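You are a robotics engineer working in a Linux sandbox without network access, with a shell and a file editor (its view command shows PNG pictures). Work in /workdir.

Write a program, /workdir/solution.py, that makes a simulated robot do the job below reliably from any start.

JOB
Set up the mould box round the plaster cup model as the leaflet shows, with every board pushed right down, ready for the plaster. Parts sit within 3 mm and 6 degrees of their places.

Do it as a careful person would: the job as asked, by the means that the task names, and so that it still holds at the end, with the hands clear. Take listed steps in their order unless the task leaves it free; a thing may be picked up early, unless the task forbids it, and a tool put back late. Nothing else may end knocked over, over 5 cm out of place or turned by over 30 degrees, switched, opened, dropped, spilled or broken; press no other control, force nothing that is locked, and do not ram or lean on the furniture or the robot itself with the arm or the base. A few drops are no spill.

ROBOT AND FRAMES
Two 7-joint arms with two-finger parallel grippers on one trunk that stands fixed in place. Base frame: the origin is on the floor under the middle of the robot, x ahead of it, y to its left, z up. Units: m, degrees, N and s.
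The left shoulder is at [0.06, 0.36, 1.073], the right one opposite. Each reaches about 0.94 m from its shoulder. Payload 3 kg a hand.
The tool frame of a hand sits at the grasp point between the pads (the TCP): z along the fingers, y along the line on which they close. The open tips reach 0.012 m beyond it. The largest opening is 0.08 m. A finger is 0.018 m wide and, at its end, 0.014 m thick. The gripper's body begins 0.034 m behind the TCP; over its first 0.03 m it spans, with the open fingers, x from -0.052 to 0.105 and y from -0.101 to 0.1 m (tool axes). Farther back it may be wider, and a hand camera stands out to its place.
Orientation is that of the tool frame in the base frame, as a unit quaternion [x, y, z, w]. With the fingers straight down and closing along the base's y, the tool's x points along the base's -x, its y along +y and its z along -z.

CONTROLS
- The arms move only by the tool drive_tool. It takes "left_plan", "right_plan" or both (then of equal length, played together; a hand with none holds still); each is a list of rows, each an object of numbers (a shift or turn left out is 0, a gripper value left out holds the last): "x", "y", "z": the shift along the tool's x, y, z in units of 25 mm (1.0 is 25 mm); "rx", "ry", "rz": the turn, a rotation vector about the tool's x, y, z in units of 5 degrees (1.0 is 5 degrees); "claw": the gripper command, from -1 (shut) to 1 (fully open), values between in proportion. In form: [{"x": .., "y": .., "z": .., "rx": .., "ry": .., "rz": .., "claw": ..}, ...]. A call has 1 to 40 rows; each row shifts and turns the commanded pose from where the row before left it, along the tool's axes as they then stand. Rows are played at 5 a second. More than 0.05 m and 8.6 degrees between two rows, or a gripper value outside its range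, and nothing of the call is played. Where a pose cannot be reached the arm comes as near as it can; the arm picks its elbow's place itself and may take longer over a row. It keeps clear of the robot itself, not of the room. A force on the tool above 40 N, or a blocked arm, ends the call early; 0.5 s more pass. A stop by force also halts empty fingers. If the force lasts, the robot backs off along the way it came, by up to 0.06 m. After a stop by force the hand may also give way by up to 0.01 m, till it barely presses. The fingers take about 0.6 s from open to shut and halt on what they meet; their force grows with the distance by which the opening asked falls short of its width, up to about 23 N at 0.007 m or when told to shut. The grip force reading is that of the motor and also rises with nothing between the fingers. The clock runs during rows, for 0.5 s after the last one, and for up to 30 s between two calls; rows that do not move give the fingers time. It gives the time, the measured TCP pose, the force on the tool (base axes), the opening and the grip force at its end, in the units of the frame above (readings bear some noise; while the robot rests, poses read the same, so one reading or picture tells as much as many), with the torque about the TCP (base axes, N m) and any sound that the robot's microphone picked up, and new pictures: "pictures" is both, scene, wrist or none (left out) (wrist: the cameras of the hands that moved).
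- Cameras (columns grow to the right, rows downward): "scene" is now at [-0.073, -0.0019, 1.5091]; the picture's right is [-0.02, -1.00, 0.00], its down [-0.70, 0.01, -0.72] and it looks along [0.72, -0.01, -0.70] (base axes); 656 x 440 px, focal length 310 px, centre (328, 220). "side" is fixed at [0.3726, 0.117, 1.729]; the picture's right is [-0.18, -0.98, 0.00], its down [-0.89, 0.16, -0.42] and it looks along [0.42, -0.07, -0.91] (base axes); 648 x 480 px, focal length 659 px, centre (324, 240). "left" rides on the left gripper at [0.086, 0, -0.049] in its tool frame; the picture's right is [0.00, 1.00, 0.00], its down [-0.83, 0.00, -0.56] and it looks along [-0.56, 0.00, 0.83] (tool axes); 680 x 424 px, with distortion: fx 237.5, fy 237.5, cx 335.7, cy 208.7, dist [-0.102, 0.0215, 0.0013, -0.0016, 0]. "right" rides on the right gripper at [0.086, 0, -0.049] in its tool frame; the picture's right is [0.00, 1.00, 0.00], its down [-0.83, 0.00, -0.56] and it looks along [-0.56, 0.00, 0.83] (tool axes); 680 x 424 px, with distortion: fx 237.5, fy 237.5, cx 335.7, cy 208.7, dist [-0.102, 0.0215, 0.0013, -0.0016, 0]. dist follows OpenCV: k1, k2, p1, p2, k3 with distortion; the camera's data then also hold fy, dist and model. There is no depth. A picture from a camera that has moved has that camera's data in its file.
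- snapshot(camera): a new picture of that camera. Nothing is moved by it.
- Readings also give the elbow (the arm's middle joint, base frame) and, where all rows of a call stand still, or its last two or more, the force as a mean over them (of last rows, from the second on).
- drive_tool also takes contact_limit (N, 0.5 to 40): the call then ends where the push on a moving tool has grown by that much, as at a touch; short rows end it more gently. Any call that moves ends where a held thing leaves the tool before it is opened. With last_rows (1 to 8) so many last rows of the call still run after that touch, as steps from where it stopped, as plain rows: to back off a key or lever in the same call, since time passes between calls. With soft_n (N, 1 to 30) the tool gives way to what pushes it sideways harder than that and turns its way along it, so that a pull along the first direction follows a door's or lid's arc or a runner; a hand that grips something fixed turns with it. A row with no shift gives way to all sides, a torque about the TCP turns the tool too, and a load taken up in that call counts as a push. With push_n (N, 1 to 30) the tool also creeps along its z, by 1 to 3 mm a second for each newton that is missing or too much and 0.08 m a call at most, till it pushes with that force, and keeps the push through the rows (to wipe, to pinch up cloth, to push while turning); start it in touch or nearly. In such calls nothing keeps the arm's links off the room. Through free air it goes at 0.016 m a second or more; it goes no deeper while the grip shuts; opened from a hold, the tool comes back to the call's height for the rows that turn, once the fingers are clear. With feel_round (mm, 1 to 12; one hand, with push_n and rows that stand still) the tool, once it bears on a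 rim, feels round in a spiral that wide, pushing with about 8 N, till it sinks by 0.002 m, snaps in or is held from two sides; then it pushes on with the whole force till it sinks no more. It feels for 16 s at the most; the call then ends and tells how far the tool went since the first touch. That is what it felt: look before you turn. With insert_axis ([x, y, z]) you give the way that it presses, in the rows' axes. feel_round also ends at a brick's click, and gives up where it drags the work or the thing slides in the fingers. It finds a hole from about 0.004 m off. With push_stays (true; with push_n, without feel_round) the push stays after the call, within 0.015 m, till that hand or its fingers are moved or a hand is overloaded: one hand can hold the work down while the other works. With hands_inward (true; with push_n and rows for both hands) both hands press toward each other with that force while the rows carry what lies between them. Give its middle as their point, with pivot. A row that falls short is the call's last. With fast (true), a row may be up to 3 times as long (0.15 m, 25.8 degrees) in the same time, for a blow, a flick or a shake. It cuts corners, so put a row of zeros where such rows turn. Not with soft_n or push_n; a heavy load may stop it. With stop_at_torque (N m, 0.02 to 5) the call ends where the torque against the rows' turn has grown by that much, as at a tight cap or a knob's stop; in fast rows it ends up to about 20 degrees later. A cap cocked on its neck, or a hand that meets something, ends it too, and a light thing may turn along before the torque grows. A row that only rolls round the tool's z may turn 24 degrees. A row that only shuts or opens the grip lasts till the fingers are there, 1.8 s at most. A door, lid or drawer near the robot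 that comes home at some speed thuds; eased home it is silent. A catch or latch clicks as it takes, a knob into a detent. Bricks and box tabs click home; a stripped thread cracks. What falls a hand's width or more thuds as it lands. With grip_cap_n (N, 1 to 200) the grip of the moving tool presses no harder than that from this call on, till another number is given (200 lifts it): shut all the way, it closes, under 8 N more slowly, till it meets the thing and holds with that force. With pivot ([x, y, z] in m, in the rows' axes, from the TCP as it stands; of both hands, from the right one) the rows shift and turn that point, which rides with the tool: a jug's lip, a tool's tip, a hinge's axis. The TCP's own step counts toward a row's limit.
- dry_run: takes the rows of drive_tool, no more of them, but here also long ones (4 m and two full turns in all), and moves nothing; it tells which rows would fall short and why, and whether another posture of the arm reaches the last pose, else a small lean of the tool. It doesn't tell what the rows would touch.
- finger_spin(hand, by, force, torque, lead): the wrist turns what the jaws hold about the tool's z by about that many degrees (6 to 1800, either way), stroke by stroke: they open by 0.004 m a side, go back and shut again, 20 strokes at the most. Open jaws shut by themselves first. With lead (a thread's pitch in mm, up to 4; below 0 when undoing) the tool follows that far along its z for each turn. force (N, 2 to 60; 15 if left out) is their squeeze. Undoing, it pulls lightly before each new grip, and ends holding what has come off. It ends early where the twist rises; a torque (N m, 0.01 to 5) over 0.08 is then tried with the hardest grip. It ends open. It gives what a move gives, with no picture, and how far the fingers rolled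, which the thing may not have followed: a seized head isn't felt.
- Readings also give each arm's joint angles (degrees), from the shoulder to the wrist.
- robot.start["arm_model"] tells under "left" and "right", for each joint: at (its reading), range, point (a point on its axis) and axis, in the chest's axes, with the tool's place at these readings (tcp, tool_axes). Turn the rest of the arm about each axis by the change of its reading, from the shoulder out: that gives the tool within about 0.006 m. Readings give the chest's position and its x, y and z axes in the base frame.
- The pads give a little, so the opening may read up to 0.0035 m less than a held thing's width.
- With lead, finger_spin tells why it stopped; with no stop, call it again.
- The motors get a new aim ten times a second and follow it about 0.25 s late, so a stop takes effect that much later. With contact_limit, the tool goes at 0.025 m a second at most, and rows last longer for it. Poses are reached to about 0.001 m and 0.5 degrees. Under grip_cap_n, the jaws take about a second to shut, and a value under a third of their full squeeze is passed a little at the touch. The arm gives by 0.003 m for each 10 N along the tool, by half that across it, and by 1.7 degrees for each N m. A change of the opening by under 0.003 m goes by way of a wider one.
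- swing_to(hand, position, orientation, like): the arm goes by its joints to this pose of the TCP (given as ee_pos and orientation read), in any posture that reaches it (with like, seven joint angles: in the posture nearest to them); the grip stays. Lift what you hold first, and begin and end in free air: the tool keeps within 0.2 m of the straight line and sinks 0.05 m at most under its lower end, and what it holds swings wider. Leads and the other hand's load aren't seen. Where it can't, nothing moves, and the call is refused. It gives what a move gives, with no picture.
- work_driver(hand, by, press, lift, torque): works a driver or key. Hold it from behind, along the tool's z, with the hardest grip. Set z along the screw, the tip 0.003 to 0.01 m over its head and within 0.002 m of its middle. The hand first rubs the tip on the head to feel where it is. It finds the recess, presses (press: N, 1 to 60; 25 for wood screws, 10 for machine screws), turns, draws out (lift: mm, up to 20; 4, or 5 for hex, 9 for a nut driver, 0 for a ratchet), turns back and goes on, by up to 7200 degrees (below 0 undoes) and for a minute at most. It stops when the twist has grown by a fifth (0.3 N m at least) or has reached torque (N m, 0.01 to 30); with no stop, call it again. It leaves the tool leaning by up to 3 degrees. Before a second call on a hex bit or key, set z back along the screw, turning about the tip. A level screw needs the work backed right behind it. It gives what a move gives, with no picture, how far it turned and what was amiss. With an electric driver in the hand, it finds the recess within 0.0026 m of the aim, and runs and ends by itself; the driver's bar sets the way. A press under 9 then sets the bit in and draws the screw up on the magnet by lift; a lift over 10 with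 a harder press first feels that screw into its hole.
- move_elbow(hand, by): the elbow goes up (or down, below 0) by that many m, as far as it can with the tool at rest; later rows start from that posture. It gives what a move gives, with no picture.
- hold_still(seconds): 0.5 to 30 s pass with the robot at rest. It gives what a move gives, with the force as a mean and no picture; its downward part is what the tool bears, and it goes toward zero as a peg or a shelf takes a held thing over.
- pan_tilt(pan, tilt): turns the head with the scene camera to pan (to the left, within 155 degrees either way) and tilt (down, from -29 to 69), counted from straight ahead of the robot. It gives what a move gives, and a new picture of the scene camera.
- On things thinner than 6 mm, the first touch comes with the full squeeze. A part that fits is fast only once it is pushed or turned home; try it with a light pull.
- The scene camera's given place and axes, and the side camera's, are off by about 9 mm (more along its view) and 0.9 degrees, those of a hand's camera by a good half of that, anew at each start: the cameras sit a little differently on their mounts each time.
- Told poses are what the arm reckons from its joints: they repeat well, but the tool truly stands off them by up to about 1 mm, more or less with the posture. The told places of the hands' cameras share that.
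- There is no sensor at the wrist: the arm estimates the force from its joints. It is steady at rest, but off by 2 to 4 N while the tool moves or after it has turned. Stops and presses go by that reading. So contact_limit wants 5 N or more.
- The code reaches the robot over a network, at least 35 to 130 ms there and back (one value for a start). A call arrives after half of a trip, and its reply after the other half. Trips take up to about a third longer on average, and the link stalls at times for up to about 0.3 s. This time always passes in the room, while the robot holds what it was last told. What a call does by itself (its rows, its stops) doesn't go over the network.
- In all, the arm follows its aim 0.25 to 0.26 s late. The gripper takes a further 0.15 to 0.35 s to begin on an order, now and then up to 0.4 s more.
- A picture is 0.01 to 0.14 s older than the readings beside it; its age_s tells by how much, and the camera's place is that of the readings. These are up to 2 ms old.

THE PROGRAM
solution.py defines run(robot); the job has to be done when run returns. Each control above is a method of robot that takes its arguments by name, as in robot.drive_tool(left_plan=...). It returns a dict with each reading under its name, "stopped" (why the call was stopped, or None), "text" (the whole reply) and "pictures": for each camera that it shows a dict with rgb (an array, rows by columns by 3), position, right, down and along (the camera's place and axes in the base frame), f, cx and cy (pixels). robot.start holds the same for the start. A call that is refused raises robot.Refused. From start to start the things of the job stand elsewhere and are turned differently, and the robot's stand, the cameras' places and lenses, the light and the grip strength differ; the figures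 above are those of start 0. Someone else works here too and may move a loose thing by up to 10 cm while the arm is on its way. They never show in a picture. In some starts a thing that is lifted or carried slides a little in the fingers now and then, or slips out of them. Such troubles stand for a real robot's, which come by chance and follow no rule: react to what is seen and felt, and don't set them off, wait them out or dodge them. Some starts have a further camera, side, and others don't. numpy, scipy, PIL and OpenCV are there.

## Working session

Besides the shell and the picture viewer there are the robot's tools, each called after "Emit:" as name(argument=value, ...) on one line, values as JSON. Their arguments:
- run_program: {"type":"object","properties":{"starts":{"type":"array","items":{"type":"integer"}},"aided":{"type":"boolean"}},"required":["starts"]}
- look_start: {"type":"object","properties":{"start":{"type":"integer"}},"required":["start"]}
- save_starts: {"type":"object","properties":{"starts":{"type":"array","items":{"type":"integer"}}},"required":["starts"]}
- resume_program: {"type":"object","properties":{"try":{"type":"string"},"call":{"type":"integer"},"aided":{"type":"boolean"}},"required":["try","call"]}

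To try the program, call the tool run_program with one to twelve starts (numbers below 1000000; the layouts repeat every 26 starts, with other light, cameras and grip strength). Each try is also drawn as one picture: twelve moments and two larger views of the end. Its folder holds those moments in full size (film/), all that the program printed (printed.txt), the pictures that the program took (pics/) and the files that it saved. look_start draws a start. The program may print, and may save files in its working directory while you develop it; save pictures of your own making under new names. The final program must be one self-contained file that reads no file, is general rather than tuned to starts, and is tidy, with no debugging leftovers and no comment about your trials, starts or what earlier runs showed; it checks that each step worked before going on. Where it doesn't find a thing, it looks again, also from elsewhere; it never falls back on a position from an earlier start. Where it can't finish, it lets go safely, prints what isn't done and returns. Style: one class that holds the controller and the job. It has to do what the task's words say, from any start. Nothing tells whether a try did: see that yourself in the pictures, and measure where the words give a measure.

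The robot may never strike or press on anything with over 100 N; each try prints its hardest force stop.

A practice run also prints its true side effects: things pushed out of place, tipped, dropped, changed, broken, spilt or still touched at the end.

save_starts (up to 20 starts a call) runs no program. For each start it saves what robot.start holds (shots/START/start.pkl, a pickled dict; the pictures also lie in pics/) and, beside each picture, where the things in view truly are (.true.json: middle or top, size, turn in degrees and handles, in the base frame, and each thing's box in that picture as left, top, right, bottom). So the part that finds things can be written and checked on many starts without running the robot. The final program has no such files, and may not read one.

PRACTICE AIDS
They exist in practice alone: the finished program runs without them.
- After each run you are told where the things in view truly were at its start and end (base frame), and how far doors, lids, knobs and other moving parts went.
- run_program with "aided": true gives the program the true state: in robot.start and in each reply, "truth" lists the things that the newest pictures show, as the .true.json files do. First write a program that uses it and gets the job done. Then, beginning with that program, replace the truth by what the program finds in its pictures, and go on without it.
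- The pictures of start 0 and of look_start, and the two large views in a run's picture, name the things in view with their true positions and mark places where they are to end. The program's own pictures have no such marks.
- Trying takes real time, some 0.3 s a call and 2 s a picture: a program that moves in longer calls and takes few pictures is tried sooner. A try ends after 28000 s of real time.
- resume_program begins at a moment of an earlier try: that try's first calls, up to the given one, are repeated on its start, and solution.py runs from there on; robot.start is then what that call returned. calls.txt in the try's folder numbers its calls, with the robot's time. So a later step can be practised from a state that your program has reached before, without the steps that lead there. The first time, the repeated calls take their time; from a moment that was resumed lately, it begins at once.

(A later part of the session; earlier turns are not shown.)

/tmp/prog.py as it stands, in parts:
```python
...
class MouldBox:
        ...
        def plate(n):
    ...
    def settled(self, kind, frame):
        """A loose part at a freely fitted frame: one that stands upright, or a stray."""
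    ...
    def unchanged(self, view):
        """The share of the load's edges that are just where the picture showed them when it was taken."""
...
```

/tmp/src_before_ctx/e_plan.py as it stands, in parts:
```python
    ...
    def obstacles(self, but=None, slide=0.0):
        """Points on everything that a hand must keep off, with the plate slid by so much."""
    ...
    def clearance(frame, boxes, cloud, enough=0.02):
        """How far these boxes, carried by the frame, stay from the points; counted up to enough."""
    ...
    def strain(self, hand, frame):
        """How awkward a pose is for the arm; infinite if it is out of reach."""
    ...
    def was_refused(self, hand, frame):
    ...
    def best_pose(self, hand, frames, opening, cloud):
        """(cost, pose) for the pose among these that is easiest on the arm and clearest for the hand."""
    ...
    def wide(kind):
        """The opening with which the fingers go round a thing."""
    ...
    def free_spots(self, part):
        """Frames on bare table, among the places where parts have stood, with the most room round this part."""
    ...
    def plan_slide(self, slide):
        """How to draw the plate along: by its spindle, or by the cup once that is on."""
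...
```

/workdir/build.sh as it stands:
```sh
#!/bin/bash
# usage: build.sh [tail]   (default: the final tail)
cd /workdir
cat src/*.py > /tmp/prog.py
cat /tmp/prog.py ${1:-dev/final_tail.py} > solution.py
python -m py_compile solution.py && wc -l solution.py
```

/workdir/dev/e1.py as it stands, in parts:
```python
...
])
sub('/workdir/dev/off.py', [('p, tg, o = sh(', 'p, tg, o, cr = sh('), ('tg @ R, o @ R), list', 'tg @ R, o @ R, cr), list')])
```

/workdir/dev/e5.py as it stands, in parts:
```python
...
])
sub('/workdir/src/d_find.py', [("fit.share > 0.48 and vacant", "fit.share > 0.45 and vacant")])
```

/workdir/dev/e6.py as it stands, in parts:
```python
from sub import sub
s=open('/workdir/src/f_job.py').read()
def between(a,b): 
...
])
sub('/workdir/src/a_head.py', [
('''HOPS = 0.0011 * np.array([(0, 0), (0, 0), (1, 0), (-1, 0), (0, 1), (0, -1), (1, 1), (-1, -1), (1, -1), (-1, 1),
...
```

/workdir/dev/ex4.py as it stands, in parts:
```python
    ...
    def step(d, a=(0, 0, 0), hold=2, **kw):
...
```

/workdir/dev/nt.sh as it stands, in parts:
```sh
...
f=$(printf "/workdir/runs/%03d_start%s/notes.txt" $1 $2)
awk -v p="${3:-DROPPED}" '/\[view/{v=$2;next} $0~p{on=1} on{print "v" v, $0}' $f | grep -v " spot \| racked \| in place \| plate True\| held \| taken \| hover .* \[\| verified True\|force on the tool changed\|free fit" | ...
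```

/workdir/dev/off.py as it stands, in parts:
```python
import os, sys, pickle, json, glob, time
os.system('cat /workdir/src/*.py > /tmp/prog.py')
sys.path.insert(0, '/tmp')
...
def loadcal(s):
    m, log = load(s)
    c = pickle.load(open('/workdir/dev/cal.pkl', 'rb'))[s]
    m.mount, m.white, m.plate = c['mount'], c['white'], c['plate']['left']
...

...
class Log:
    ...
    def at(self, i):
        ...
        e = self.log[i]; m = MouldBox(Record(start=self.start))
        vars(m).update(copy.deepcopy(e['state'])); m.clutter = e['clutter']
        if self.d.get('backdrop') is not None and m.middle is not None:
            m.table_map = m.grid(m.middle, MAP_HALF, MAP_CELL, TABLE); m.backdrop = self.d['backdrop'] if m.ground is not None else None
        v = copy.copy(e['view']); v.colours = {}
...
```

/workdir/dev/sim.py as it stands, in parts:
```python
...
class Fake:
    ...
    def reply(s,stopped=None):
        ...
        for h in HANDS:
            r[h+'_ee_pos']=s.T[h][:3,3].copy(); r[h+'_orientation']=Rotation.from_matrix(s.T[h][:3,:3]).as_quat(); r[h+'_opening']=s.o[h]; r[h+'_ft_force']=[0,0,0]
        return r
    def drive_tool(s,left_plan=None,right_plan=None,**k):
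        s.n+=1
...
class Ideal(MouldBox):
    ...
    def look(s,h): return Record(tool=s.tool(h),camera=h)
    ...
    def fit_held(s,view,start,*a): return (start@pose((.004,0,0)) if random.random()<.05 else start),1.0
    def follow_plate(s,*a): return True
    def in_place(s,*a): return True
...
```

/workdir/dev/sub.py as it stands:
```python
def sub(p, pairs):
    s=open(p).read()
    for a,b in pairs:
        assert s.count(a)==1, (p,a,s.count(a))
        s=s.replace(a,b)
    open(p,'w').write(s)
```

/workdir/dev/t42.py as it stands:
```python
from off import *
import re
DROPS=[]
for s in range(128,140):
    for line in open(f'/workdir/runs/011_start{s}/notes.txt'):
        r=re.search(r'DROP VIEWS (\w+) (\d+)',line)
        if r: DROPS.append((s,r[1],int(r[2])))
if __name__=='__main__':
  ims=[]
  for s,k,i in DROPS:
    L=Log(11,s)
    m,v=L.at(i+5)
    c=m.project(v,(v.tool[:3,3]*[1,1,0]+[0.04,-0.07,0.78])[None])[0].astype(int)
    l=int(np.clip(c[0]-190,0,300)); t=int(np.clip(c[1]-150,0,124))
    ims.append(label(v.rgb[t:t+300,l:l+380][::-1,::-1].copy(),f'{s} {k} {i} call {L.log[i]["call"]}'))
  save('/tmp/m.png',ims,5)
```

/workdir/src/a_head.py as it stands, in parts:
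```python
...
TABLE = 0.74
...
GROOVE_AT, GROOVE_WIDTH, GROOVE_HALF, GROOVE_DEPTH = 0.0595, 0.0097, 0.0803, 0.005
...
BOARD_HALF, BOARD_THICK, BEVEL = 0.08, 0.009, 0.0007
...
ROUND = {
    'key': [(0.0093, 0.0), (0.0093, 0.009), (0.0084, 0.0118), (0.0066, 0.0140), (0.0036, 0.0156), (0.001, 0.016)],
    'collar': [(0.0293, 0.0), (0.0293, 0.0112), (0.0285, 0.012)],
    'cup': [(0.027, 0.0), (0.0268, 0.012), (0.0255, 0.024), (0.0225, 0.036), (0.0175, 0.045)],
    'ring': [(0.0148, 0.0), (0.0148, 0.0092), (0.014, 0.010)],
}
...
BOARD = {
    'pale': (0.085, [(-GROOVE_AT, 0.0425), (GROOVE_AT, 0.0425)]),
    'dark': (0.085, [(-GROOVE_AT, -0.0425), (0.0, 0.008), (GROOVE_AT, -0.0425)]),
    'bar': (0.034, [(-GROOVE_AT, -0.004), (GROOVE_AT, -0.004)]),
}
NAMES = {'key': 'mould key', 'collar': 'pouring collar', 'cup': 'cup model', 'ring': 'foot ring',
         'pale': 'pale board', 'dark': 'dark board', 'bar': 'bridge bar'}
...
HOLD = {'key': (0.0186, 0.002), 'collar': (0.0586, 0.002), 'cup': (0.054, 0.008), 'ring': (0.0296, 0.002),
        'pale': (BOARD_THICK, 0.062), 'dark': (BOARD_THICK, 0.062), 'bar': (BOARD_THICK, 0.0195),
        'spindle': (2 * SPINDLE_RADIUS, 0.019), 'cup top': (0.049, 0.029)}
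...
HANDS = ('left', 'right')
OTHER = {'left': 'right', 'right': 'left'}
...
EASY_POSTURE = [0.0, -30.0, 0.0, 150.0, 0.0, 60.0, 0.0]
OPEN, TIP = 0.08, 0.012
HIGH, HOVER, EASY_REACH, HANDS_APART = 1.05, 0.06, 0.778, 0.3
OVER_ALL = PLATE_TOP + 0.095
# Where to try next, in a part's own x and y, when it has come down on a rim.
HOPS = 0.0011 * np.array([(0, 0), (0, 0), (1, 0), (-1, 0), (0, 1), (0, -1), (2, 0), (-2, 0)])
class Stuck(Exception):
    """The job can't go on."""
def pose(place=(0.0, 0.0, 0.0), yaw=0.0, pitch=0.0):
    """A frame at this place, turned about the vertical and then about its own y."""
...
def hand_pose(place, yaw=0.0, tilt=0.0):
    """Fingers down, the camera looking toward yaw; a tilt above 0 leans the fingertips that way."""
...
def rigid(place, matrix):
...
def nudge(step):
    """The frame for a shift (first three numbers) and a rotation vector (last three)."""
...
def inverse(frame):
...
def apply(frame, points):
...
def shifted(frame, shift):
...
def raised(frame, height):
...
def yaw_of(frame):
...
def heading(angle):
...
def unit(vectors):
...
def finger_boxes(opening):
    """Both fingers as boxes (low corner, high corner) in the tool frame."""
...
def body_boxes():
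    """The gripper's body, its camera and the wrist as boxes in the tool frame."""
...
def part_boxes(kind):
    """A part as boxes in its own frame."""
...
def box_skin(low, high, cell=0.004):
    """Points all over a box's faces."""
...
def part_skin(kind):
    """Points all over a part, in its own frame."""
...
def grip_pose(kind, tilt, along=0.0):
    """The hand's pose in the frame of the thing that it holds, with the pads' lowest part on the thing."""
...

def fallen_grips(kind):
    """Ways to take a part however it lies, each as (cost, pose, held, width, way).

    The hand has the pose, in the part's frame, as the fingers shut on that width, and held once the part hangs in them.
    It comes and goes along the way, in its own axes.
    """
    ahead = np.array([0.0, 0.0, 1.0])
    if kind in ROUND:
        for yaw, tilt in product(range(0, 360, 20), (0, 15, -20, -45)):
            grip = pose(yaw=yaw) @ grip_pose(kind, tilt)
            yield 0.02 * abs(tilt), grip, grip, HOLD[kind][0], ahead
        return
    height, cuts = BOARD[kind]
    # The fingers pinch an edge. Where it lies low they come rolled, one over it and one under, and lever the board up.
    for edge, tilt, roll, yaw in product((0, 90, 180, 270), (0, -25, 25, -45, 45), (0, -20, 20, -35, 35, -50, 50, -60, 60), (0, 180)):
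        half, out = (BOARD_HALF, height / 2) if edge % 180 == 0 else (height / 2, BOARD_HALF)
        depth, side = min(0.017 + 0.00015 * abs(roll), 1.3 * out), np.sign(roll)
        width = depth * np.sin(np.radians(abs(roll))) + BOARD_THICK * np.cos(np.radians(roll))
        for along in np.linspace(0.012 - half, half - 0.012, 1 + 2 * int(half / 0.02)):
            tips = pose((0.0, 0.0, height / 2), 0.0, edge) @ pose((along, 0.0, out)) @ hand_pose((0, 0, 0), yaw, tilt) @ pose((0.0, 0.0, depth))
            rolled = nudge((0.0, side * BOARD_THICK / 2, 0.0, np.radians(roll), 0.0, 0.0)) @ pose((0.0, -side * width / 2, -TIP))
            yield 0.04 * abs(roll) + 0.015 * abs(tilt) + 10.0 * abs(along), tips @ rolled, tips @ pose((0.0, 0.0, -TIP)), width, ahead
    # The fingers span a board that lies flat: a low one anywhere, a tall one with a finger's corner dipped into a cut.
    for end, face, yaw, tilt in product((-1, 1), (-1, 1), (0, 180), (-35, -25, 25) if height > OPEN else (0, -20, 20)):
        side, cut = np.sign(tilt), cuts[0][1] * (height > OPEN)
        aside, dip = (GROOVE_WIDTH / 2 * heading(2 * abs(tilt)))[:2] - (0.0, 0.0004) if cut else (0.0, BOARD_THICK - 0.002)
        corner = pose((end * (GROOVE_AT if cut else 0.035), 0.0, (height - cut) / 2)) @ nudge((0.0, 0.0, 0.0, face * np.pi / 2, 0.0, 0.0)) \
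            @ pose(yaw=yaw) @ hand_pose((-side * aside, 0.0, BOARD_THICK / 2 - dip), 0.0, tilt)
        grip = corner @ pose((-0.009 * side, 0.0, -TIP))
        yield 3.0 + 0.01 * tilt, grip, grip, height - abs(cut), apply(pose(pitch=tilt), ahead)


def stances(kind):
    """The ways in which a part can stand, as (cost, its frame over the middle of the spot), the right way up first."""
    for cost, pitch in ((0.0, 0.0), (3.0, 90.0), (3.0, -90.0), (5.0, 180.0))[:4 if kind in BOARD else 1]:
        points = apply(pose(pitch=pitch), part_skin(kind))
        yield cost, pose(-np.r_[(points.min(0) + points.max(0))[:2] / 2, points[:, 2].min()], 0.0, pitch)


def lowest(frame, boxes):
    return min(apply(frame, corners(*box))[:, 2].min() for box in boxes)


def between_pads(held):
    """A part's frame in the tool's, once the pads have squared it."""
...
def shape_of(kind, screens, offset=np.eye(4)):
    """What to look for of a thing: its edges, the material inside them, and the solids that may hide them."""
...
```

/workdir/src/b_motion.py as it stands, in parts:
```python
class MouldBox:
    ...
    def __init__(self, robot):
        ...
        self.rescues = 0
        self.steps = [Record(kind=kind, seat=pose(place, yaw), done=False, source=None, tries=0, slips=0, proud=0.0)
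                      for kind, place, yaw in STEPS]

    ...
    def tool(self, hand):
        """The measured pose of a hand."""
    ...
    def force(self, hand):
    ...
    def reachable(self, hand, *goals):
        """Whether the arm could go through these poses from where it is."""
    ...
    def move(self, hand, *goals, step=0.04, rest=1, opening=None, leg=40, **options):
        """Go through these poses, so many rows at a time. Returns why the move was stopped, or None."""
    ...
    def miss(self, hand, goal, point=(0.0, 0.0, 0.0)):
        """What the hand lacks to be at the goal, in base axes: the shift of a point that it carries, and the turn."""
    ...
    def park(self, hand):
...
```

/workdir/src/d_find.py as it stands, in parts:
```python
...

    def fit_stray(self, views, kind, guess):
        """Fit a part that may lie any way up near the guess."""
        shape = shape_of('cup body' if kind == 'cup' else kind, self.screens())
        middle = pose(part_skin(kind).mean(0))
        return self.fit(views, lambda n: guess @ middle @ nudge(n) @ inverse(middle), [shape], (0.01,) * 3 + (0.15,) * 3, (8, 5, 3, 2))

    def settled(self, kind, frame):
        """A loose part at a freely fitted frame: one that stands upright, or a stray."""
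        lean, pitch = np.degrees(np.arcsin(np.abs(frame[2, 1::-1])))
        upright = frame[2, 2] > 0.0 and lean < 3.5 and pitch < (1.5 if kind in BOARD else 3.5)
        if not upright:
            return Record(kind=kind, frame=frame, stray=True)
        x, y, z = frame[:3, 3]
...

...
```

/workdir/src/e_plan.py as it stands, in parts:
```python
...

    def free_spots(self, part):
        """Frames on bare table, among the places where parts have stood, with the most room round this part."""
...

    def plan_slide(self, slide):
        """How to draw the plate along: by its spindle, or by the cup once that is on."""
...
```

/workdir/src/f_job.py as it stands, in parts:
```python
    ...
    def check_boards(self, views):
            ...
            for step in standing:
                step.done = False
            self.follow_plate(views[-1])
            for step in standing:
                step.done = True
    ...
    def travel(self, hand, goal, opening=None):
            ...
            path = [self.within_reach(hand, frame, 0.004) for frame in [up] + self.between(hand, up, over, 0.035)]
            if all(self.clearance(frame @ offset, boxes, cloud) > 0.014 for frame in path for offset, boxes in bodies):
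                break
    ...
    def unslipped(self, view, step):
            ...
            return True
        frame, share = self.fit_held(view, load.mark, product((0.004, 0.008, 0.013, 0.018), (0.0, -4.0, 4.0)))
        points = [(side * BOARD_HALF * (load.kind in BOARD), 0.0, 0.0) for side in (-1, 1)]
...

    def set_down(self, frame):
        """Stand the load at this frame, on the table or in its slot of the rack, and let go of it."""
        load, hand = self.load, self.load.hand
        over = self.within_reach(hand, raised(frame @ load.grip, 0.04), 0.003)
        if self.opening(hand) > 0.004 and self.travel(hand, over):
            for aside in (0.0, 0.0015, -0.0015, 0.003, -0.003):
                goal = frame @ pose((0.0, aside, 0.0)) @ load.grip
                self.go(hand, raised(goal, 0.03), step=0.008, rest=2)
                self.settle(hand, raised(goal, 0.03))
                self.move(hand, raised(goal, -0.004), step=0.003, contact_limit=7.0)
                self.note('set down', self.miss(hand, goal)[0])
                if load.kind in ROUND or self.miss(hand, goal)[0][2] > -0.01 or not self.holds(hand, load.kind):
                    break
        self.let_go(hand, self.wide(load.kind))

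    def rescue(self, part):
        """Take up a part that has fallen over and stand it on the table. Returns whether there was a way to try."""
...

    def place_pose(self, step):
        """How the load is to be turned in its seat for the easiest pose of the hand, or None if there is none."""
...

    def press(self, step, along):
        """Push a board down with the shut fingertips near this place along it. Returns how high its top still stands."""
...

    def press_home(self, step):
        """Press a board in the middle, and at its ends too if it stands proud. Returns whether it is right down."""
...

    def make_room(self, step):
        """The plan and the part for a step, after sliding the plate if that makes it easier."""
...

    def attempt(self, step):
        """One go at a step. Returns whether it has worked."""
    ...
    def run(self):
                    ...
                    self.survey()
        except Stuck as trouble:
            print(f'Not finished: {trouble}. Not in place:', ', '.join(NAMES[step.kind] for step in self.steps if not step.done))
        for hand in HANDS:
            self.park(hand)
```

```bash
cd /workdir/dev
cat > /tmp/e3.py <<'EOF'
import sys; sys.path.insert(0,'/workdir/dev')
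from sub import sub
S='/workdir/src/'
def cut(f,a,b,new):
    s=open(S+f).read(); i=s.index(a); j=s.index(b,i); open(S+f,'w').write(s[:i]+new+s[j:])
cut('a_head.py','def fallen_grips(kind):','def lowest(','''def fallen_grips(kind):
    """Ways to take a part however it lies, as (cost, the hand's pose in the part's frame, width, way in).

    The way in is counted in the hand's own axes.
    """
    ahead = np.array([0.0, 0.0, 1.0])
    if kind in ROUND:
        for yaw, tilt in product(range(0, 360, 20), (0, 15, -20, -45)):
            yield 0.02 * abs(tilt), pose(yaw=yaw) @ grip_pose(kind, tilt), HOLD[kind][0], ahead
        return
    height, cuts = BOARD[kind]
    # The fingers pinch an edge.
    for edge, tilt, yaw in product((0, 90, 180, 270), (0, -25, 25, -45, 45), (0, 180)):
        half, out = (BOARD_HALF, height / 2) if edge % 180 == 0 else (height / 2, BOARD_HALF)
        for along in np.linspace(0.012 - half, half - 0.012, 1 + 2 * int(half / 0.02)):
            rim = pose((0.0, 0.0, height / 2), 0.0, edge) @ hand_pose((along, 0.0, out), yaw, tilt)
            yield 0.015 * abs(tilt) + 10.0 * abs(along), rim @ pose((0.0, 0.0, 0.019 - TIP)), BOARD_THICK, ahead
    # The fingers span a board from one face: a low one as it is, a tall one with a finger's corner dipped into a cut.
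    cut = cuts[0][1] * (height > OPEN)
    for end, face, yaw, tilt in product((-1, 1), (-1, 1), (0, 180), (-35, -25, 25) if cut else (0, -20, 20)):
        side = np.sign(tilt)
        aside, dip = GROOVE_WIDTH / 2 * heading(2 * abs(tilt))[:2] - (0.0, 0.0004) if cut else (0.0, BOARD_THICK - 0.002)
        across = nudge((end * (GROOVE_AT if cut else 0.035), 0.0, (height - cut) / 2, face * np.pi / 2, 0.0, 0.0)) @ pose(yaw=yaw)
        grip = across @ hand_pose((-side * aside, 0.0, BOARD_THICK / 2 - dip), 0.0, tilt) @ pose((-0.009 * side, 0.0, -TIP))
        yield 0.5 + 0.01 * abs(tilt + 15), grip, height - abs(cut), apply(pose(pitch=tilt), ahead)


def can_stand(grip):
    """Whether a part can be stood upright on the table from this grip."""
    return grip[2, 2] < -0.7 and lowest(grip, body_boxes()) > 0.012


def hand_skin(opening):
    """Points all over a hand, in its own frame."""
    return np.vstack([box_skin(*box, 0.01) for box in finger_boxes(opening) + body_boxes()])


def lean_of(frame):
    """By how much a frame leans over sideways, and along its x."""
    return np.degrees(np.abs(np.arctan2(frame[2, 1::-1], frame[2, 2])))


''')
sub(S+'a_head.py',[("# Where to try next,","# How a board may have slid in the fingers: by how much it has sunk, and by how much it has swung.\nSLIDES = list(product((0.004, 0.008, 0.013, 0.018), (0.0, -4.0, 4.0)))\n# Where to try next,")])
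sub(S+'d_find.py',[
('''        lean, pitch = np.degrees(np.arcsin(np.abs(frame[2, 1::-1])))
        upright = frame[2, 2] > 0.0 and lean < 3.5 and pitch < (1.5 if kind in BOARD else 3.5)
        if not upright:
''','''        if (lean_of(frame) > ((4.0, 4.0) if kind in ROUND else (9.0 if kind == 'bar' else 4.7, 1.5))).any():
'''),
])
cut('e_plan.py','    def free_spots(self, part):','    def plan_slide(','''    def plan_stand(self, hand, kind, grip, cloud):
        """A frame on bare table, where parts have stood before, at which this hand can stand a part; or None."""
        frames = np.array([pose(place, yaw) for place in self.table_map[::5, ::5].reshape(-1, 3)
                           if self.off_ground(place) < 0.0 for yaw in range(0, 360, 30)])
        feet = frames[:, None, :2, 3] + frames[:, None, :2, 0] * np.linspace(-1, 1, 7)[:, None] * part_skin(kind)[:, 0].max()
        room = np.minimum(KDTree(cloud[:, :2]).query(feet)[0].min(1), 0.08) - 0.1 * np.abs(frames[:, 0, 3] - self.plate[0, 3])
        room[self.off_ground(feet).max(1) > 0.015] = -np.inf
        for least in (0.07, 0.055, 0.04, 0.028, 0.018):
            cost, place = self.best_pose(hand, frames[room > least] @ grip, self.wide(kind), cloud)
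            if cost < 1.0 or place is not None and least < 0.03:
                return place @ inverse(grip)
        return None

    def clear_path(self, path, opening, cloud, own, margin):
        """Whether a hand keeps off the table and the cloud at these poses, and its body also off the part that it is to take."""
        fingers, body = finger_boxes(opening), body_boxes()
        cloud = cloud[np.linalg.norm(cloud - path[0][:3, 3], axis=1) < 0.5]
        return all(lowest(frame, fingers) > TABLE + margin / 2 and lowest(frame, body) > TABLE + 2 * margin
                   and self.clearance(frame, fingers, cloud) > margin and self.clearance(frame, body, cloud) > 2 * margin
                   and self.clearance(frame, body, own) > 0.004 for frame in path)

    def plan_rescue(self, part):
        """The best way to take up a fallen part and stand it on the table, if need be by way of the other hand; or None."""
        kind, choices = part.kind, []
        for (cost, grip, width, way), hand in product(fallen_grips(kind), HANDS):
            pick = part.frame @ grip
            cost += 3.0 * (1.0 + pick[2, 2]) + 2.0 * (not can_stand(grip)) + self.strain(hand, pick)
            if pick[2, 2] < -0.3 and cost < np.inf and not self.was_refused(hand, pick):
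                choices.append(Record(cost=cost, hand=hand, grip=grip, pick=pick, width=width, opening=min(OPEN, width + 0.013), way=way))
        own = apply(part.frame, part_skin(kind))
        cloud = np.vstack([self.obstacles(part)] + [apply(frame, part_skin('slot')) for frame in self.rack])
        for plan in sorted(choices, key=lambda plan: plan.cost):
            hand, path = plan.hand, [plan.pick @ pose(-back * plan.way) for back in (0.0, 0.012, 0.025, 0.04)]
            path += [raised(path[-1], up) for up in (0.02, 0.045, 0.08)]
            if self.clear_path(path, plan.opening, cloud, own, 0.002) and self.reachable(hand, path[-1], plan.pick):
                plan.swap = None
                plan.stand = self.plan_stand(hand, kind, plan.grip, cloud) if can_stand(plan.grip) else None
                if plan.stand is None and kind in BOARD:
                    plan.swap = self.plan_swap(plan, kind, cloud)
                    plan.stand = plan.swap and self.plan_stand(OTHER[hand], kind, plan.swap.grip, cloud)
                if plan.stand is not None:
                    return plan
        return None

    def plan_swap(self, plan, kind, cloud):
        """Where in the air, and with which grip, the other hand can take a rescued board by its top edge; or None."""
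        giver, taker, choices = plan.hand, OTHER[plan.hand], []
        across = unit(self.shoulder[taker] - self.shoulder[giver])
        skin = apply(plan.grip, hand_skin(plan.opening))
        for tilt, along, yaw in product((0, -20), (0.0, -0.02, 0.02, -0.04, 0.04), (0.0, 180.0)):
            grip = pose(yaw=yaw) @ grip_pose(kind, tilt, along)
            room = self.clearance(grip, finger_boxes(SWAP_OPENING) + body_boxes(), skin, 0.05)
            if room < 0.02:
                continue
            facing = Rotation.align_vectors([across], [unit(plan.grip[:3, 2] - grip[:3, 2])])[0]
            for spin, swing in product(range(0, 360, 20), (0, -25, 25, -50, 50)):
                frame = pose(self.middle, swing) @ rigid((0, 0, 0), (Rotation.from_rotvec(spin * across, degrees=True) * facing).as_matrix())
                hands = np.array([frame @ plan.grip, frame @ grip])
                if hands[:, 2, 2].max() < 0.1 and np.abs(hands[:, 2, 1]).max() < 0.85:
                    low = min(lowest(frame, part_boxes(kind)), *(lowest(each, body_boxes()) for each in hands))
                    frame = shifted(frame, np.r_[self.middle[:2] - hands[:, :2, 3].mean(0), OVER_ALL + 0.015 - low])
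                    cost = 2.0 * hands[:, 2, 2].sum() + 0.02 * (abs(swing) + abs(tilt)) + 20.0 * abs(along) - 40.0 * room \\
                        + 3.0 * (self.strain(giver, frame @ plan.grip) + self.strain(taker, frame @ grip))
                    choices.append(Record(cost=cost, frame=frame, grip=grip))
        for swap in sorted(choices, key=lambda swap: swap.cost)[:12]:
            give, take = swap.frame @ plan.grip, swap.frame @ swap.grip
            if swap.cost < np.inf and all(self.clearance(each, body_boxes(), cloud) > 0.014 for each in (give, take)) \\
                    and self.reachable(giver, raised(plan.pick, 0.1), give) and self.reachable(taker, take @ pose((0.0, 0.0, -0.12)), take):
                return swap
        return None

    def plan_press(self, kind, frame, along, but):
        """The hand and its pose with the shut fingertips on top of a board, near this place along it; or (None, None)."""
        top = raised(frame, BOARD[kind][0] - HOLD[kind][1])
        cloud, choices = self.obstacles(but), []
        for hand, tilt, off in product(HANDS, (0, 12, -12, -25, -40), (0.0, -0.012, 0.012, -0.03, 0.03, -0.045, 0.045)):
            if abs(along + off) < 0.06 and (abs(along + off) > 0.01 or not tilt):
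                frames = [top @ pose((along + off, 0.0, 0.0), yaw) @ grip_pose(kind, tilt) for yaw in (0.0, 180.0)]
                choices += [(self.strain(hand, frame) + 30.0 * abs(off) + 0.02 * abs(tilt) + 0.7 * (hand != self.active), hand, frame)
                            for frame in frames]
        for cost, hand, frame in sorted(choices, key=lambda choice: choice[0]):
            if cost < np.inf and self.clearance(frame, body_boxes(), cloud) > 0.006:
                return hand, frame
        return None, None

''')
sub(S+'a_head.py',[("OPEN, TIP = 0.08, 0.012\n","OPEN, SWAP_OPENING, TIP = 0.08, 0.035, 0.012\n")])
cut('f_job.py','    def set_down(self, frame):','    def place_pose(','''    def set_down(self, frame):
        """Stand the load at this frame, on the table or in its slot of the rack, and let go of it."""
        load, hand = self.load, self.load.hand
        if self.opening(hand) > 0.004:
            self.travel(hand, self.within_reach(hand, raised(frame @ load.grip, 0.04), 0.003))
            for aside in (0.0, 0.0015, -0.0015, 0.003, -0.003):
                goal = frame @ pose((0.0, aside, 0.0)) @ load.grip
                self.go(hand, raised(goal, 0.03), step=0.008, rest=2)
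                self.settle(hand, raised(goal, 0.03))
                self.move(hand, raised(goal, -0.008), step=0.003, contact_limit=7.0)
                self.note('set down', self.miss(hand, goal)[0])
                if frame[2, 3] < TABLE + 0.002 or self.miss(hand, goal)[0][2] > -0.01 or not self.holds(hand, load.kind):
                    break
        self.let_go(hand, self.wide(load.kind))

''')
open(S+'g_rescue.py','w').write('''
    # ------------------------------------------------------------------ parts that have fallen over

    def right_up(self, part):
        """Draw a board that only leans a little upright by its top edge. Returns whether there was a way to try."""
        if part.kind not in BOARD or (lean_of(part.frame) > (19.0, 2.5)).any():
            return False
        top, foot = (0.0, 0.0, BOARD[part.kind][0]), np.array([0.0, -np.sign(part.frame[2, 1]) * BOARD_THICK / 2, 0.0])
        upright = pose(apply(part.frame, foot), yaw_of(part.frame)) @ pose(-foot)
        draw = (apply(upright, top) - apply(part.frame, top)) * (1, 1, 0)
        hand, frame = self.plan_press(part.kind, shifted(upright, -draw), 0.0, part)
        if hand is None or self.was_refused(hand, frame) or self.clearance(frame, finger_boxes(0.0), self.obstacles(part)) < 0.002:
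            return False
        self.refused.append((hand, frame))
        self.touch(hand, frame, 0.0, 7.0)
        pressing = raised(self.aim[hand], -0.002)
        self.note('RIGHT UP', part.kind, lean_of(part.frame), draw, self.miss(hand, frame)[0], self.force(hand))
        self.move(hand, pressing, shifted(pressing, draw), step=0.003, rest=2)
        self.note('drawn', self.force(hand))
        self.lift_off(hand)
        return True

    def inspect(self, plan, part):
        """Look at a fallen part from close by and bring its frame up to date. Returns whether it lies as was thought."""
        hand, views = plan.hand, []
        over = raised(plan.pick @ pose(-0.04 * plan.way), 0.03)
        beside = [raised(over, 0.04) @ pose((0.0, side, 0.0)) for side in (-0.05, 0.05)]
        for frame in (self.best_pose(hand, beside, plan.opening, self.obstacles())[1], over):
            if frame is not None:
                if not self.travel(hand, frame, plan.opening):
                    return False
                views.append(self.look(hand))
        fit = self.fit_stray(views, part.kind, part.frame, part)
        points = part_skin(part.kind)[::9]
        moved = KDTree(apply(part.frame, part_skin(part.kind))).query(apply(fit.frame, points))[0].max()
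        self.note('inspected', fit.share, fit.count, fit.numbers, float(moved))
        if fit.share < 0.55 or moved > 0.008:
            return False
        part.frame = fit.frame
        return True

    def rescue(self, part):
        """Take up a part that has fallen over and stand it on the table. Returns whether there was a way to try."""
        for hand in HANDS:
            self.park(hand)
        plan = self.plan_rescue(part)
        self.note('RESCUE', part.kind, plan and (plan.hand, float(plan.cost), plan.opening, plan.grip[:3, 3], plan.pick[:3, 2], plan.stand[:3, 3], plan.swap is not None))
        if plan is None:
            return False
        hand = plan.hand
        self.refused.append((hand, plan.pick))
        if not self.inspect(plan, part):
            return True
        pick = part.frame @ plan.grip
        self.go(hand, pick @ pose(-0.04 * plan.way), step=0.02, rest=2)
        self.settle(hand, pick @ pose(-0.04 * plan.way))
        self.move(hand, pick, step=0.004, rest=2, contact_limit=7.0)
        self.note('approached', *self.miss(hand, pick))
        if np.linalg.norm(self.miss(hand, pick)[0]) < 0.004:
            self.set_fingers(hand, 0.0)
            self.note('shut', self.opening(hand), self.force(hand))
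        if abs(self.opening(hand) - plan.width) < 0.005:
            out = raised(self.aim[hand] @ pose(-0.02 * plan.way), 0.006)
            self.move(hand, out, self.within_reach(hand, raised(out, 0.04), 0.004), step=0.008, contact_limit=12.0)
            self.note('lifted', self.opening(hand), self.force(hand))
        if abs(self.opening(hand) - plan.width) > 0.005:
            self.let_go(hand, plan.opening, plan.way)
            return True
        self.loose = [other for other in self.loose if other is not part]
        self.load = Record(kind=part.kind, hand=hand, grip=plan.grip)
        if plan.swap is None or self.hand_over(plan):
            self.stand_up(plan.stand)
        else:
            self.lay_back(plan, pick)
        return True

    def hand_over(self, plan):
        """Pass the load to the other hand in the air. Returns whether that holds it now."""
        giver, taker, kind = plan.hand, OTHER[plan.hand], self.load.kind
        if not self.travel(giver, plan.swap.frame @ plan.grip) or abs(self.opening(giver) - plan.width) > 0.005:
            return False
        start = self.tool(giver) @ inverse(plan.grip)
        far = start @ plan.swap.grip @ pose((0.0, 0.0, -0.12))
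        arrived = self.go(taker, far, far @ pose((0.0, 0.0, 0.06)), opening=SWAP_OPENING, rest=2)
        fit = self.fit_stray([self.look(hand) for hand in HANDS], kind, start)
        self.note('offered', arrived, fit.share, fit.count, fit.numbers)
        take = (fit.frame if fit.share > 0.6 else start) @ plan.swap.grip
        if arrived and self.go(taker, take @ pose((0.0, 0.0, -0.04)), step=0.02):
            self.move(taker, take, step=0.005, rest=2, contact_limit=7.0)
            self.note('at the board', *self.miss(taker, take))
            if np.linalg.norm(self.miss(taker, take)[0]) < 0.006:
                self.set_fingers(taker, 0.0)
        taken = self.holds(taker, kind)
        self.note('taken over', taken, self.opening(taker), self.force(taker))
        hand, opening, way = (giver, plan.opening, plan.way) if taken else (taker, SWAP_OPENING, np.array([0.0, 0.0, 1.0]))
        self.set_fingers(hand, opening)
        back = self.aim[hand] @ pose(-0.03 * way)
        self.go(hand, back, step=0.01)
        self.go(hand, back @ pose((0.0, 0.0, -0.1)), self.home[hand])
        if taken:
            self.load, self.active = Record(kind=kind, hand=taker, grip=plan.swap.grip), taker
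        return taken

    def lay_back(self, plan, pick):
        """Lay the load down as it was found, and let go of it."""
        hand = plan.hand
        if abs(self.opening(hand) - plan.width) < 0.005:
            self.travel(hand, raised(pick, 0.05))
            self.move(hand, pick, step=0.004, contact_limit=7.0)
        self.let_go(hand, plan.opening, plan.way)

    def stand_up(self, frame):
        """Turn the load upright over this frame, see how it hangs in the fingers, and stand it there."""
        load = self.load
        if self.travel(load.hand, self.within_reach(load.hand, raised(frame @ load.grip, 0.05), 0.003)) and load.kind in BOARD:
            held, share = self.fit_held(self.look(load.hand), inverse(load.grip), SLIDES)
            self.note('over the spot', self.opening(load.hand), share, (load.grip @ held)[:3, 3], lean_of(load.grip @ held))
            if share > 0.7:
                load.grip = inverse(between_pads(held))
        self.set_down(frame)
''')
s=open(S+'f_job.py').read()
i=s.index("    def make_room(self, step):")
open(S+'h_run.py','w').write('\n    # ------------------------------------------------------------------ the job\n\n'+s[i:]); open(S+'f_job.py','w').write(s[:i].rstrip()+'\n')
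cut('f_job.py','    def press(self, step, along):','    def press_home(','''    def touch(self, hand, frame, spare, force):
        """Bring the shut fingertips down on something that stands up to spare over this pose, till they push that hard."""
        self.travel(hand, self.within_reach(hand, raised(frame, max(0.02, spare + 0.015)), 0.003), 0.0)
        self.go(hand, raised(frame, spare + 0.006), step=0.02)
        self.move(hand, raised(frame, -0.014), step=0.003, contact_limit=force)
        self.aim[hand] = self.tool(hand)

    def lift_off(self, hand):
        self.move(hand, raised(self.aim[hand], 0.008), step=0.004, rest=0)
        self.go(hand, self.within_reach(hand, raised(self.aim[hand], 0.025), 0.003), step=0.02)

    def press(self, step, along):
        """Push a board down with the shut fingertips near this place along it. Returns how high its top still stands."""
        hand, frame = self.plan_press(step.kind, self.plate @ step.seat, along, step)
        if hand is None:
            return np.inf
        self.touch(hand, frame, step.proud, 30.0)
        step.proud = max(0.0, -self.miss(hand, frame)[0][2])
        self.note('pressed', step.kind, along, float(step.proud), self.force(hand))
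        self.lift_off(hand)
        return step.proud

''')
sub(S+'f_job.py',[
("product((0.004, 0.008, 0.013, 0.018), (0.0, -4.0, 4.0)))","SLIDES)"),
("if all(self.clearance(frame @ offset, boxes, cloud) > 0.014 for frame in path for offset, boxes in bodies):",
 "if all(min(self.clearance(frame @ offset, boxes, cloud), lowest(frame @ offset, boxes) - TABLE) > 0.014\n                   for frame in path for offset, boxes in bodies):"),
("""                step.done = False

    # ---""","""                step.done = step.checked = False

    # ---"""),
])
sub(S+'d_find.py',[
("def fit_stray(self, views, kind, guess):","def fit_stray(self, views, kind, guess, but=None):"),
("shape = shape_of('cup body' if kind == 'cup' else kind, self.screens())\n        middle","shape = shape_of('cup body' if kind == 'cup' else kind, self.screens(but))\n        middle"),
])
sub(S+'b_motion.py',[("done=False, source=None,","done=False, checked=False, source=None,")])
cut('h_run.py','    def attempt(self, step):','        except Stuck as trouble','''    def check(self, step):
        """See that a part is in its seat, and push it right down if it is a board. Returns whether all is well."""
        step.done = step.checked = self.seated(step) and (step.kind in ROUND or self.press_home(step) and self.seated(step))
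        self.note('verified', step.done)
        return step.checked

    def attempt(self, step):
        """One go at a step. Returns whether it has worked."""
        plan, part = self.make_room(step)
        self.note('STEP', step.kind, plan and (plan.hand, float(plan.cost), plan.grip[:3, 3], float(np.degrees(np.arcsin(plan.grip[0, 2])))))
        if plan is None:
            any(self.rescue(part) for part in self.loose if part.kind == step.kind)
            return False
        lifted = self.pick(plan, part)
        if self.load is None:
            return False
        step.source = self.load.source
        if not (lifted and self.put(plan, step)):
            self.set_down(step.source)
            return False
        hand = plan.hand
        step.proud = max(0.0, (self.tool(hand) @ inverse(self.load.grip))[2, 3] - (self.plate @ step.seat)[2, 3])
        self.let_go(hand, self.wide(step.kind))
        step.done = True
        return self.check(step)

    def tidy_up(self):
        """Set one fallen part upright, the uppermost if that can be done. Returns whether one was tried."""
        strays = sorted((part for part in self.loose if part.stray), key=lambda part: -apply(part.frame, part_skin(part.kind))[:, 2].mean())
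        tried = self.rescues < 12 and any(self.right_up(part) or self.rescue(part) for part in strays)
        self.rescues += tried
        return tried

    def run(self):
        try:
            self.get_ready()
            while step := next((step for step in self.steps if not step.checked), None):
                if self.tidy_up():
                    self.survey()
                    continue
                found = step.done or any(part.kind == step.kind and not part.stray for part in self.loose)
                step.tries += 1 if found else 3
                if step.tries > 9:
                    raise Stuck(f'the {NAMES[step.kind]} could not be ' + ('put in place' if found else 'picked up'))
                if not (found and (self.check(step) if step.done else self.attempt(step))):
                    self.survey()
''')
sub(S+'h_run.py',[("for step in self.steps if not step.done))\n        for hand","for step in self.steps if not step.checked))\n        for hand")])
sub('/workdir/dev/off.py',[("m.clutter = e['clutter']\n","m.clutter = e['clutter']\n        for st in m.steps: st.checked = getattr(st, 'checked', st.done)\n")])
sub('/workdir/dev/sim.py',[
("r[h+'_ft_force']=[0,0,0]\n","r[h+'_ft_force']=[0,0,0]; r[h+'_elbow']=np.array([.06,.36 if h=='left' else -.36,1.39]); r[h+'_joint angles']=[0]*7\n"),
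("    def drive_tool(","    def dry_run(s,**k): return dict(stopped=None,text='every row is in reach')\n    def drive_tool("),
])
EOF
python /tmp/e3.py; cat t48.py; python sim.py 10 116 | tail -8
```

```text
from off import *
from t42 import DROPS
for n in [int(a) for a in sys.argv[1:]] or range(22):
    if not os.path.exists(f'/tmp/drop{n}.pkl'): continue
    s,k,i=DROPS[n]
    L=Log(11,s); m,_=L.at(i+4); vars(m).update(pickle.load(open(f'/tmp/drop{n}.pkl','rb')))
    m.loose=[p for p in m.loose if p.kind!='key']
    for p in m.loose:
        if p.stray:
            t=time.time(); plan=m.plan_rescue(p)
            print(n,s,p.kind,'tilt %.0f'%np.degrees(np.arccos(p.frame[2,2])),'%.0fs'%(time.time()-t),plan and '%s cost %.1f open %.3f at %s z %s stand %s up %s'%(plan.hand,plan.cost,plan.opening,plan.held[:3,3].round(3),plan.pick[:3,2].round(2),plan.stand[:2,3].round(2),plan.stance[2,:3].round()))
 169.4 slide cup top [-0.102 -0.024  0.   ] ('left', 0.0027931372620086797)
 173.4 grasp cup top False [-0. -0.  0.] 0.0490
 175.6 slid [0 0 0]
 177.2 STEP pale ('left', 1.8607163890656269, array([-0.   ,  0.   ,  0.074]), 7.016709298534876e-15)
 180.0 hover pale [0. 0. 0.]
 181.6 hover pale [0. 0. 0.]
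 183.0 grasp pale False [ 0. -0.  0.] 0.0090
 183.0 taken [0. 0. 0.] 1.0000Traceback (most recent call last):
  File "/workdir/dev/sim.py", line 50, in <module>
    random.seed(1); j=make(sys.argv[1],sys.argv[2]); t=time.time(); j.run(); print(j.robot.t,j.robot.n,time.time()-t)
                                                                    ~~~~~^^
  File "/tmp/prog.py", line 1987, in run
    if not (found and (self.check(step) if step.done else self.attempt(step))):
                                                          ~~~~~~~~~~~~^^^^^^
  File "/tmp/prog.py", line 1960, in attempt
    if not (lifted and self.put(plan, step)):
                       ~~~~~~~~^^^^^^^^^^^^
  File "/tmp/prog.py", line 1732, in put
    if not self.travel(hand, self.within_reach(hand, over, 0.004)) or not self.sight(step):
                                                                          ~~~~~~~~~~^^^^^^
  File "/tmp/prog.py", line 1714, in sight
    if not self.unslipped(view, step):
           ~~~~~~~~~~~~~~^^^^^^^^^^^^
  File "/tmp/prog.py", line 1674, in unslipped
    if load.kind in BOARD and self.unchanged(view) > 0.68:
                              ~~~~~~~~~~~~~~^^^^^^
  File "/tmp/prog.py", line 1226, in unchanged
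    (_, weight, before, _), (seen, plain, pixels, _) = (self.find_edges(each, each.tool @ load.mark, edges, shape, 2)
    ^^^^^^^^^^^^^^^^^^^^^^^^^^^^^^^^^^^^^^^^^^^^^^^^
  File "/tmp/prog.py", line 1226, in <genexpr>
    (_, weight, before, _), (seen, plain, pixels, _) = (self.find_edges(each, each.tool @ load.mark, edges, shape, 2)
                                                        ~~~~~~~~~~~~~~~^^^^^^^^^^^^^^^^^^^^^^^^^^^^^^^^^^^^^^^^^^^^^^
  File "/tmp/prog.py", line 688, in find_edges
    pixels = self.project(view, points)
  File "/tmp/prog.py", line 623, in project
    k1, k2, p1, p2, k3 = view.dist
                         ^^^^^^^^^
AttributeError: 'types.SimpleNamespace' object has no attribute 'dist'
```

```bash
cd /workdir/dev; python - <<'EOF'
from sub import sub
sub('sim.py',[("    def follow_plate(","    def unchanged(s,v): return 0.0\n    def follow_plate(")])
EOF
python sim.py 10 116 | tail -3; cat > t54.py <<'EOF'
from off import *
from t42 import DROPS
def states():
    for n in range(22):
        if not os.path.exists(f'/tmp/drop{n}.pkl'): continue
        s,k,i=DROPS[n]
        L=Log(11,s); m,_=L.at(i+4); vars(m).update(pickle.load(open(f'/tmp/drop{n}.pkl','rb')))
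        m.loose=[p for p in m.loose if p.kind!='key']
        yield f'd{n} 11/{s} v{i+4}',m
    for s in range(140,152):
        L=Log(13,s); seen=[]
        for i,e in enumerate(L.log):
            st=[p for p in e['state']['loose'] if p.stray and not any(k==p.kind and np.allclose(f,p.frame,atol=.03) for k,f in seen)]
            if st and len(seen)<6:
                m,_=L.at(i); m.only=[p.frame for p in st]; seen+=[(p.kind,p.frame) for p in st]
                yield f'13/{s} v{i}',m
if __name__=='__main__':
  for name,m in states():
    if len(sys.argv)>1 and name.split()[0] not in sys.argv[1:]: continue
    m.reachable=lambda *a: True; m.refused=[]
    for p in m.loose:
        if p.stray and (not hasattr(m,'only') or any(np.allclose(f,p.frame) for f in m.only)):
            t=time.time(); ln=lean_of(p.frame)
            if not m.settled(p.kind,p.frame).stray: print(name,p.kind,'upright now'); continue
            up=None
            if p.kind in BOARD and (ln<=(19,2.5)).all():
                m.touch=lambda *a:None; m.move=lambda *a,**k:None; m.lift_off=lambda h:None
                up=m.right_up(p)
            plan=m.plan_rescue(p)
            print(name,p.kind,'lean %.0f %.0f z %.3f'%(*ln,apply(p.frame,part_skin(p.kind))[:,2].mean()),'%.0fs'%(time.time()-t),'right_up',up,plan and '%s cost %.1f w %.3f at %s z %s stand %s swap %s'%(plan.hand,plan.cost,plan.width,plan.grip[:3,3].round(3),plan.pick[:3,2].round(2),plan.stand[:2,3].round(2),plan.swap and ((plan.swap.frame@plan.grip)[:3,2].round(2),(plan.swap.frame@plan.swap.grip)[:3,2].round(2),round(plan.swap.cost,1))),flush=True)
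EOF
timeout 560 python t54.py 2>&1 | sed 's/array//g; s/np.float64//g; s/  */ /g'
```

```text
 317.2 pressed bar 0.0000 0.0000 [0 0 0]
 318.4 verified True
321.7999999999903 280 3.3834004402160645
d0 11/128 v67 pale lean 15 0 z 0.801 1s right_up True left cost 4.4 w 0.009 at [0.074 0. 0.04 ] z [-0.13 -0.9 -0.41] stand [0.67 0.18] swap (([ 0.13, -0.65, -0.75]), ([ 0.58, 0.32, -0.75]), (-3.0))
d0 11/128 v67 dark lean 25 14 z 0.796 1s right_up None None
d2 11/129 v78 dark lean 8 0 z 0.787 2s right_up True right cost 0.6 w 0.009 at [0.051 0. 0.078] z [ 0.06 0.12 -0.99] stand [0.69 0.18] swap None
d2 11/129 v78 pale lean 15 0 z 0.801 0s right_up True left cost 0.1 w 0.009 at [-0. 0. 0.078] z [-0.25 -0.04 -0.97] stand [0.77 0.18] swap None
d5 11/130 v64 dark lean 8 0 z 0.789 0s right_up True None
d6 11/131 v95 dark upright now
d7 11/131 v113 dark lean 7 0 z 0.782 0s right_up True left cost 0.1 w 0.009 at [-0. 0. 0.078] z [-0.02 -0.11 -0.99] stand [0.83 0.2 ] swap None
d8 11/132 v53 pale lean 85 69 z 0.764 0s right_up None left cost 3.2 w 0.043 at [-0.06 -0.016 0.021] z [ 0.27 0.54 -0.8 ] stand [ 0.68 -0.12] swap (([ 0.05, -0.71, -0.71]), ([ 0.05, 0.71, -0.71]), (-3.9))
d9 11/132 v64 pale lean 89 86 z 0.763 0s right_up None None
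d9 11/132 v64 dark lean 51 2 z 0.771 0s right_up None None
d9 11/132 v64 pale lean 18 0 z 0.801 0s right_up True left cost 0.5 w 0.009 at [-0.034 0. 0.078] z [ 0.29 -0.09 -0.95] stand [0.74 0.2 ] swap None
d10 11/132 v75 pale lean 89 85 z 0.762 0s right_up None None
d10 11/132 v75 dark lean 91 173 z 0.765 0s right_up None right cost 3.1 w 0.043 at [ 0.06 -0.016 0.064] z [ 0.4 0.13 -0.91] stand [0.74 0.2 ] swap (([ 0.35, 0.71, -0.62]), ([ 0.35, -0.71, -0.62]), (-2.6))
d10 11/132 v75 pale lean 18 0 z 0.801 1s right_up True left cost 0.5 w 0.009 at [0.034 0. 0.078] z [ 0.29 -0.08 -0.95] stand [0.74 0.2 ] swap None
d10 11/132 v75 dark lean 51 2 z 0.771 0s right_up None None
d11 11/133 v60 dark lean 113 178 z 0.783 0s right_up None None
d12 11/133 v71 dark lean 115 180 z 0.784 0s right_up None None
d12 11/133 v71 dark lean 8 9 z 0.818 0s right_up None left cost 0.1 w 0.009 at [-0. 0. 0.078] z [-0.05 -0.19 -0.98] stand [0.74 0.19] swap None
d13 11/134 v71 dark lean 90 39 z 0.848 0s right_up None right cost 3.0 w 0.043 at [-0.06 -0.016 0.064] z [ 0.42 0.03 -0.91] stand [0.71 0.23] swap (([ 0.13, 0.71, -0.7 ]), ([ 0.13, -0.71, -0.7 ]), (-2.2))
d14 11/134 v82 dark lean 90 61 z 0.848 0s right_up None right cost 3.0 w 0.043 at [-0.06 -0.016 0.064] z [ 0.42 0.02 -0.91] stand [0.71 0.23] swap (([ 0.13, 0.71, -0.7 ]), ([ 0.13, -0.71, -0.7 ]), (-2.2))
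d14 11/134 v82 bar lean 89 90 z 0.816 0s right_up None right cost 2.3 w 0.009 at [-0.073 0. 0.012] z [ 0.36 0.02 -0.93] stand [0.83 0.17] swap (([ 0.3 , 0.71, -0.64]), ([ 0.3 , -0.71, -0.64]), (-4.5))
d15 11/135 v91 pale lean 20 0 z 0.800 0s right_up None left cost 1.1 w 0.009 at [-0.014 0. 0.079] z [-0.31 -0.43 -0.85] stand [0.71 0.28] swap None
d15 11/135 v91 dark lean 90 90 z 0.790 1s right_up None None
d15 11/135 v91 pale lean 17 0 z 0.801 0s right_up True left cost 0.1 w 0.009 at [-0. 0. 0.078] z [ 0.29 -0. -0.96] stand [0.71 0.28] swap None
d17 11/135 v113 pale lean 20 0 z 0.800 0s right_up None left cost 1.2 w 0.009 at [-0.031 0. 0.079] z [-0.32 -0.43 -0.85] stand [0.71 0.28] swap None
d17 11/135 v113 bar lean 92 171 z 0.766 0s right_up None None
d18 11/136 v58 dark lean 20 0 z 0.803 0s right_up None right cost 0.4 w 0.009 at [-0.017 0. 0.078] z [-0.04 -0.34 -0.94] stand [ 0.72 -0.15] swap None
d19 11/138 v58 dark lean 8 0 z 0.787 0s right_up True left cost 1.7 w 0.009 at [-0.075 0. 0.038] z [ 0.72 -0.06 -0.7 ] stand [0.81 0.16] swap None
d20 11/139 v60 pale lean 16 0 z 0.801 0s right_up True left cost 0.1 w 0.009 at [0. 0. 0.078] z [ 0.27 0.07 -0.96] stand [0.63 0.23] swap None
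d20 11/139 v60 dark lean 24 9 z 0.811 0s right_up None left cost 0.5 w 0.009 at [0.017 0. 0.078] z [-0.36 -0.23 -0.9 ] stand [0.63 0.23] swap None
13/141 v91 dark lean 8 0 z 0.788 0s right_up True right cost 0.1 w 0.009 at [0. 0. 0.078] z [-0.02 0.13 -0.99] stand [0.65 0.16] swap None
13/142 v78 dark lean 91 159 z 0.743 0s right_up None None
13/142 v78 dark lean 15 11 z 0.804 1s right_up None left cost 0.5 w 0.009 at [0.034 0. 0.078] z [ 0.09 0.31 -0.95] stand [0.66 0.26] swap None
13/142 v83 pale lean 15 8 z 0.797 0s right_up None left cost 0.2 w 0.009 at [-0. 0. 0.078] z [ 0.13 0.26 -0.96] stand [0.66 0.26] swap None
13/142 v83 dark lean 91 176 z 0.743 0s right_up None None
13/142 v88 bar lean 8 11 z 0.789 0s right_up None left cost 0.5 w 0.009 at [0.003 0. 0.028] z [ 0.25 -0.11 -0.96] stand [0.66 0.26] swap None
13/142 v94 bar lean 173 169 z 0.789 1s right_up None left cost 2.8 w 0.009 at [-0.068 0. 0.007] z [-0.03 0.22 -0.97] stand [0.66 0.22] swap (([ 0. , -0.98, -0.17]), ([-0. , 0.98, -0.17]), (-2.2))
13/143 v97 pale lean 29 0 z 0.793 0s right_up None None
13/143 v102 pale lean 28 0 z 0.793 0s right_up None None
13/144 v81 dark lean 16 13 z 0.806 0s right_up None left cost 0.9 w 0.009 at [-0.031 0. 0.079] z [-0.03 -0.33 -0.94] stand [0.68 0.25] swap None
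13/144 v81 pale lean 17 13 z 0.810 0s right_up None None
13/144 v87 dark lean 1 14 z 0.800 0s right_up None left cost 1.1 w 0.009 at [0.065 0. 0.079] z [ 0.13 -0.13 -0.98] stand [0.68 0.25] swap None
13/144 v87 bar lean 0 14 z 0.775 0s right_up None None
13/145 v89 dark lean 90 98 z 0.768 0s right_up None right cost 3.1 w 0.043 at [0.06 0.016 0.064] z [-0.21 0.38 -0.9 ] stand [0.76 0.25] swap (([ 0.2 , 0.71, -0.68]), ([ 0.2 , -0.71, -0.68]), (-2.0))
13/145 v95 dark lean 90 101 z 0.767 0s right_up None right cost 3.1 w 0.043 at [-0.06 -0.016 0.064] z [-0.21 0.38 -0.9 ] stand [0.66 0.25] swap (([ 0.13, 0.71, -0.7 ]), ([ 0.13, -0.71, -0.7 ]), (-2.2))
13/145 v100 bar upright now
13/145 v100 dark lean 90 83 z 0.767 0s right_up None right cost 3.1 w 0.043 at [0.06 0.016 0.064] z [-0.24 0.36 -0.9 ] stand [0.66 0.25] swap (([ 0.2 , 0.71, -0.68]), ([ 0.2 , -0.71, -0.68]), (-2.0))
13/145 v105 dark lean 90 74 z 0.767 0s right_up None right cost 3.1 w 0.043 at [-0.06 -0.016 0.064] z [-0.25 0.36 -0.9 ] stand [0.66 0.25] swap (([ 0.13, 0.71, -0.7 ]), ([ 0.13, -0.71, -0.7 ]), (-2.2))
13/145 v110 bar upright now
```

```bash
cd /workdir/dev; python mkresume.py 13 145 94 1
```

```text
2063 solution.py
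call 338
```

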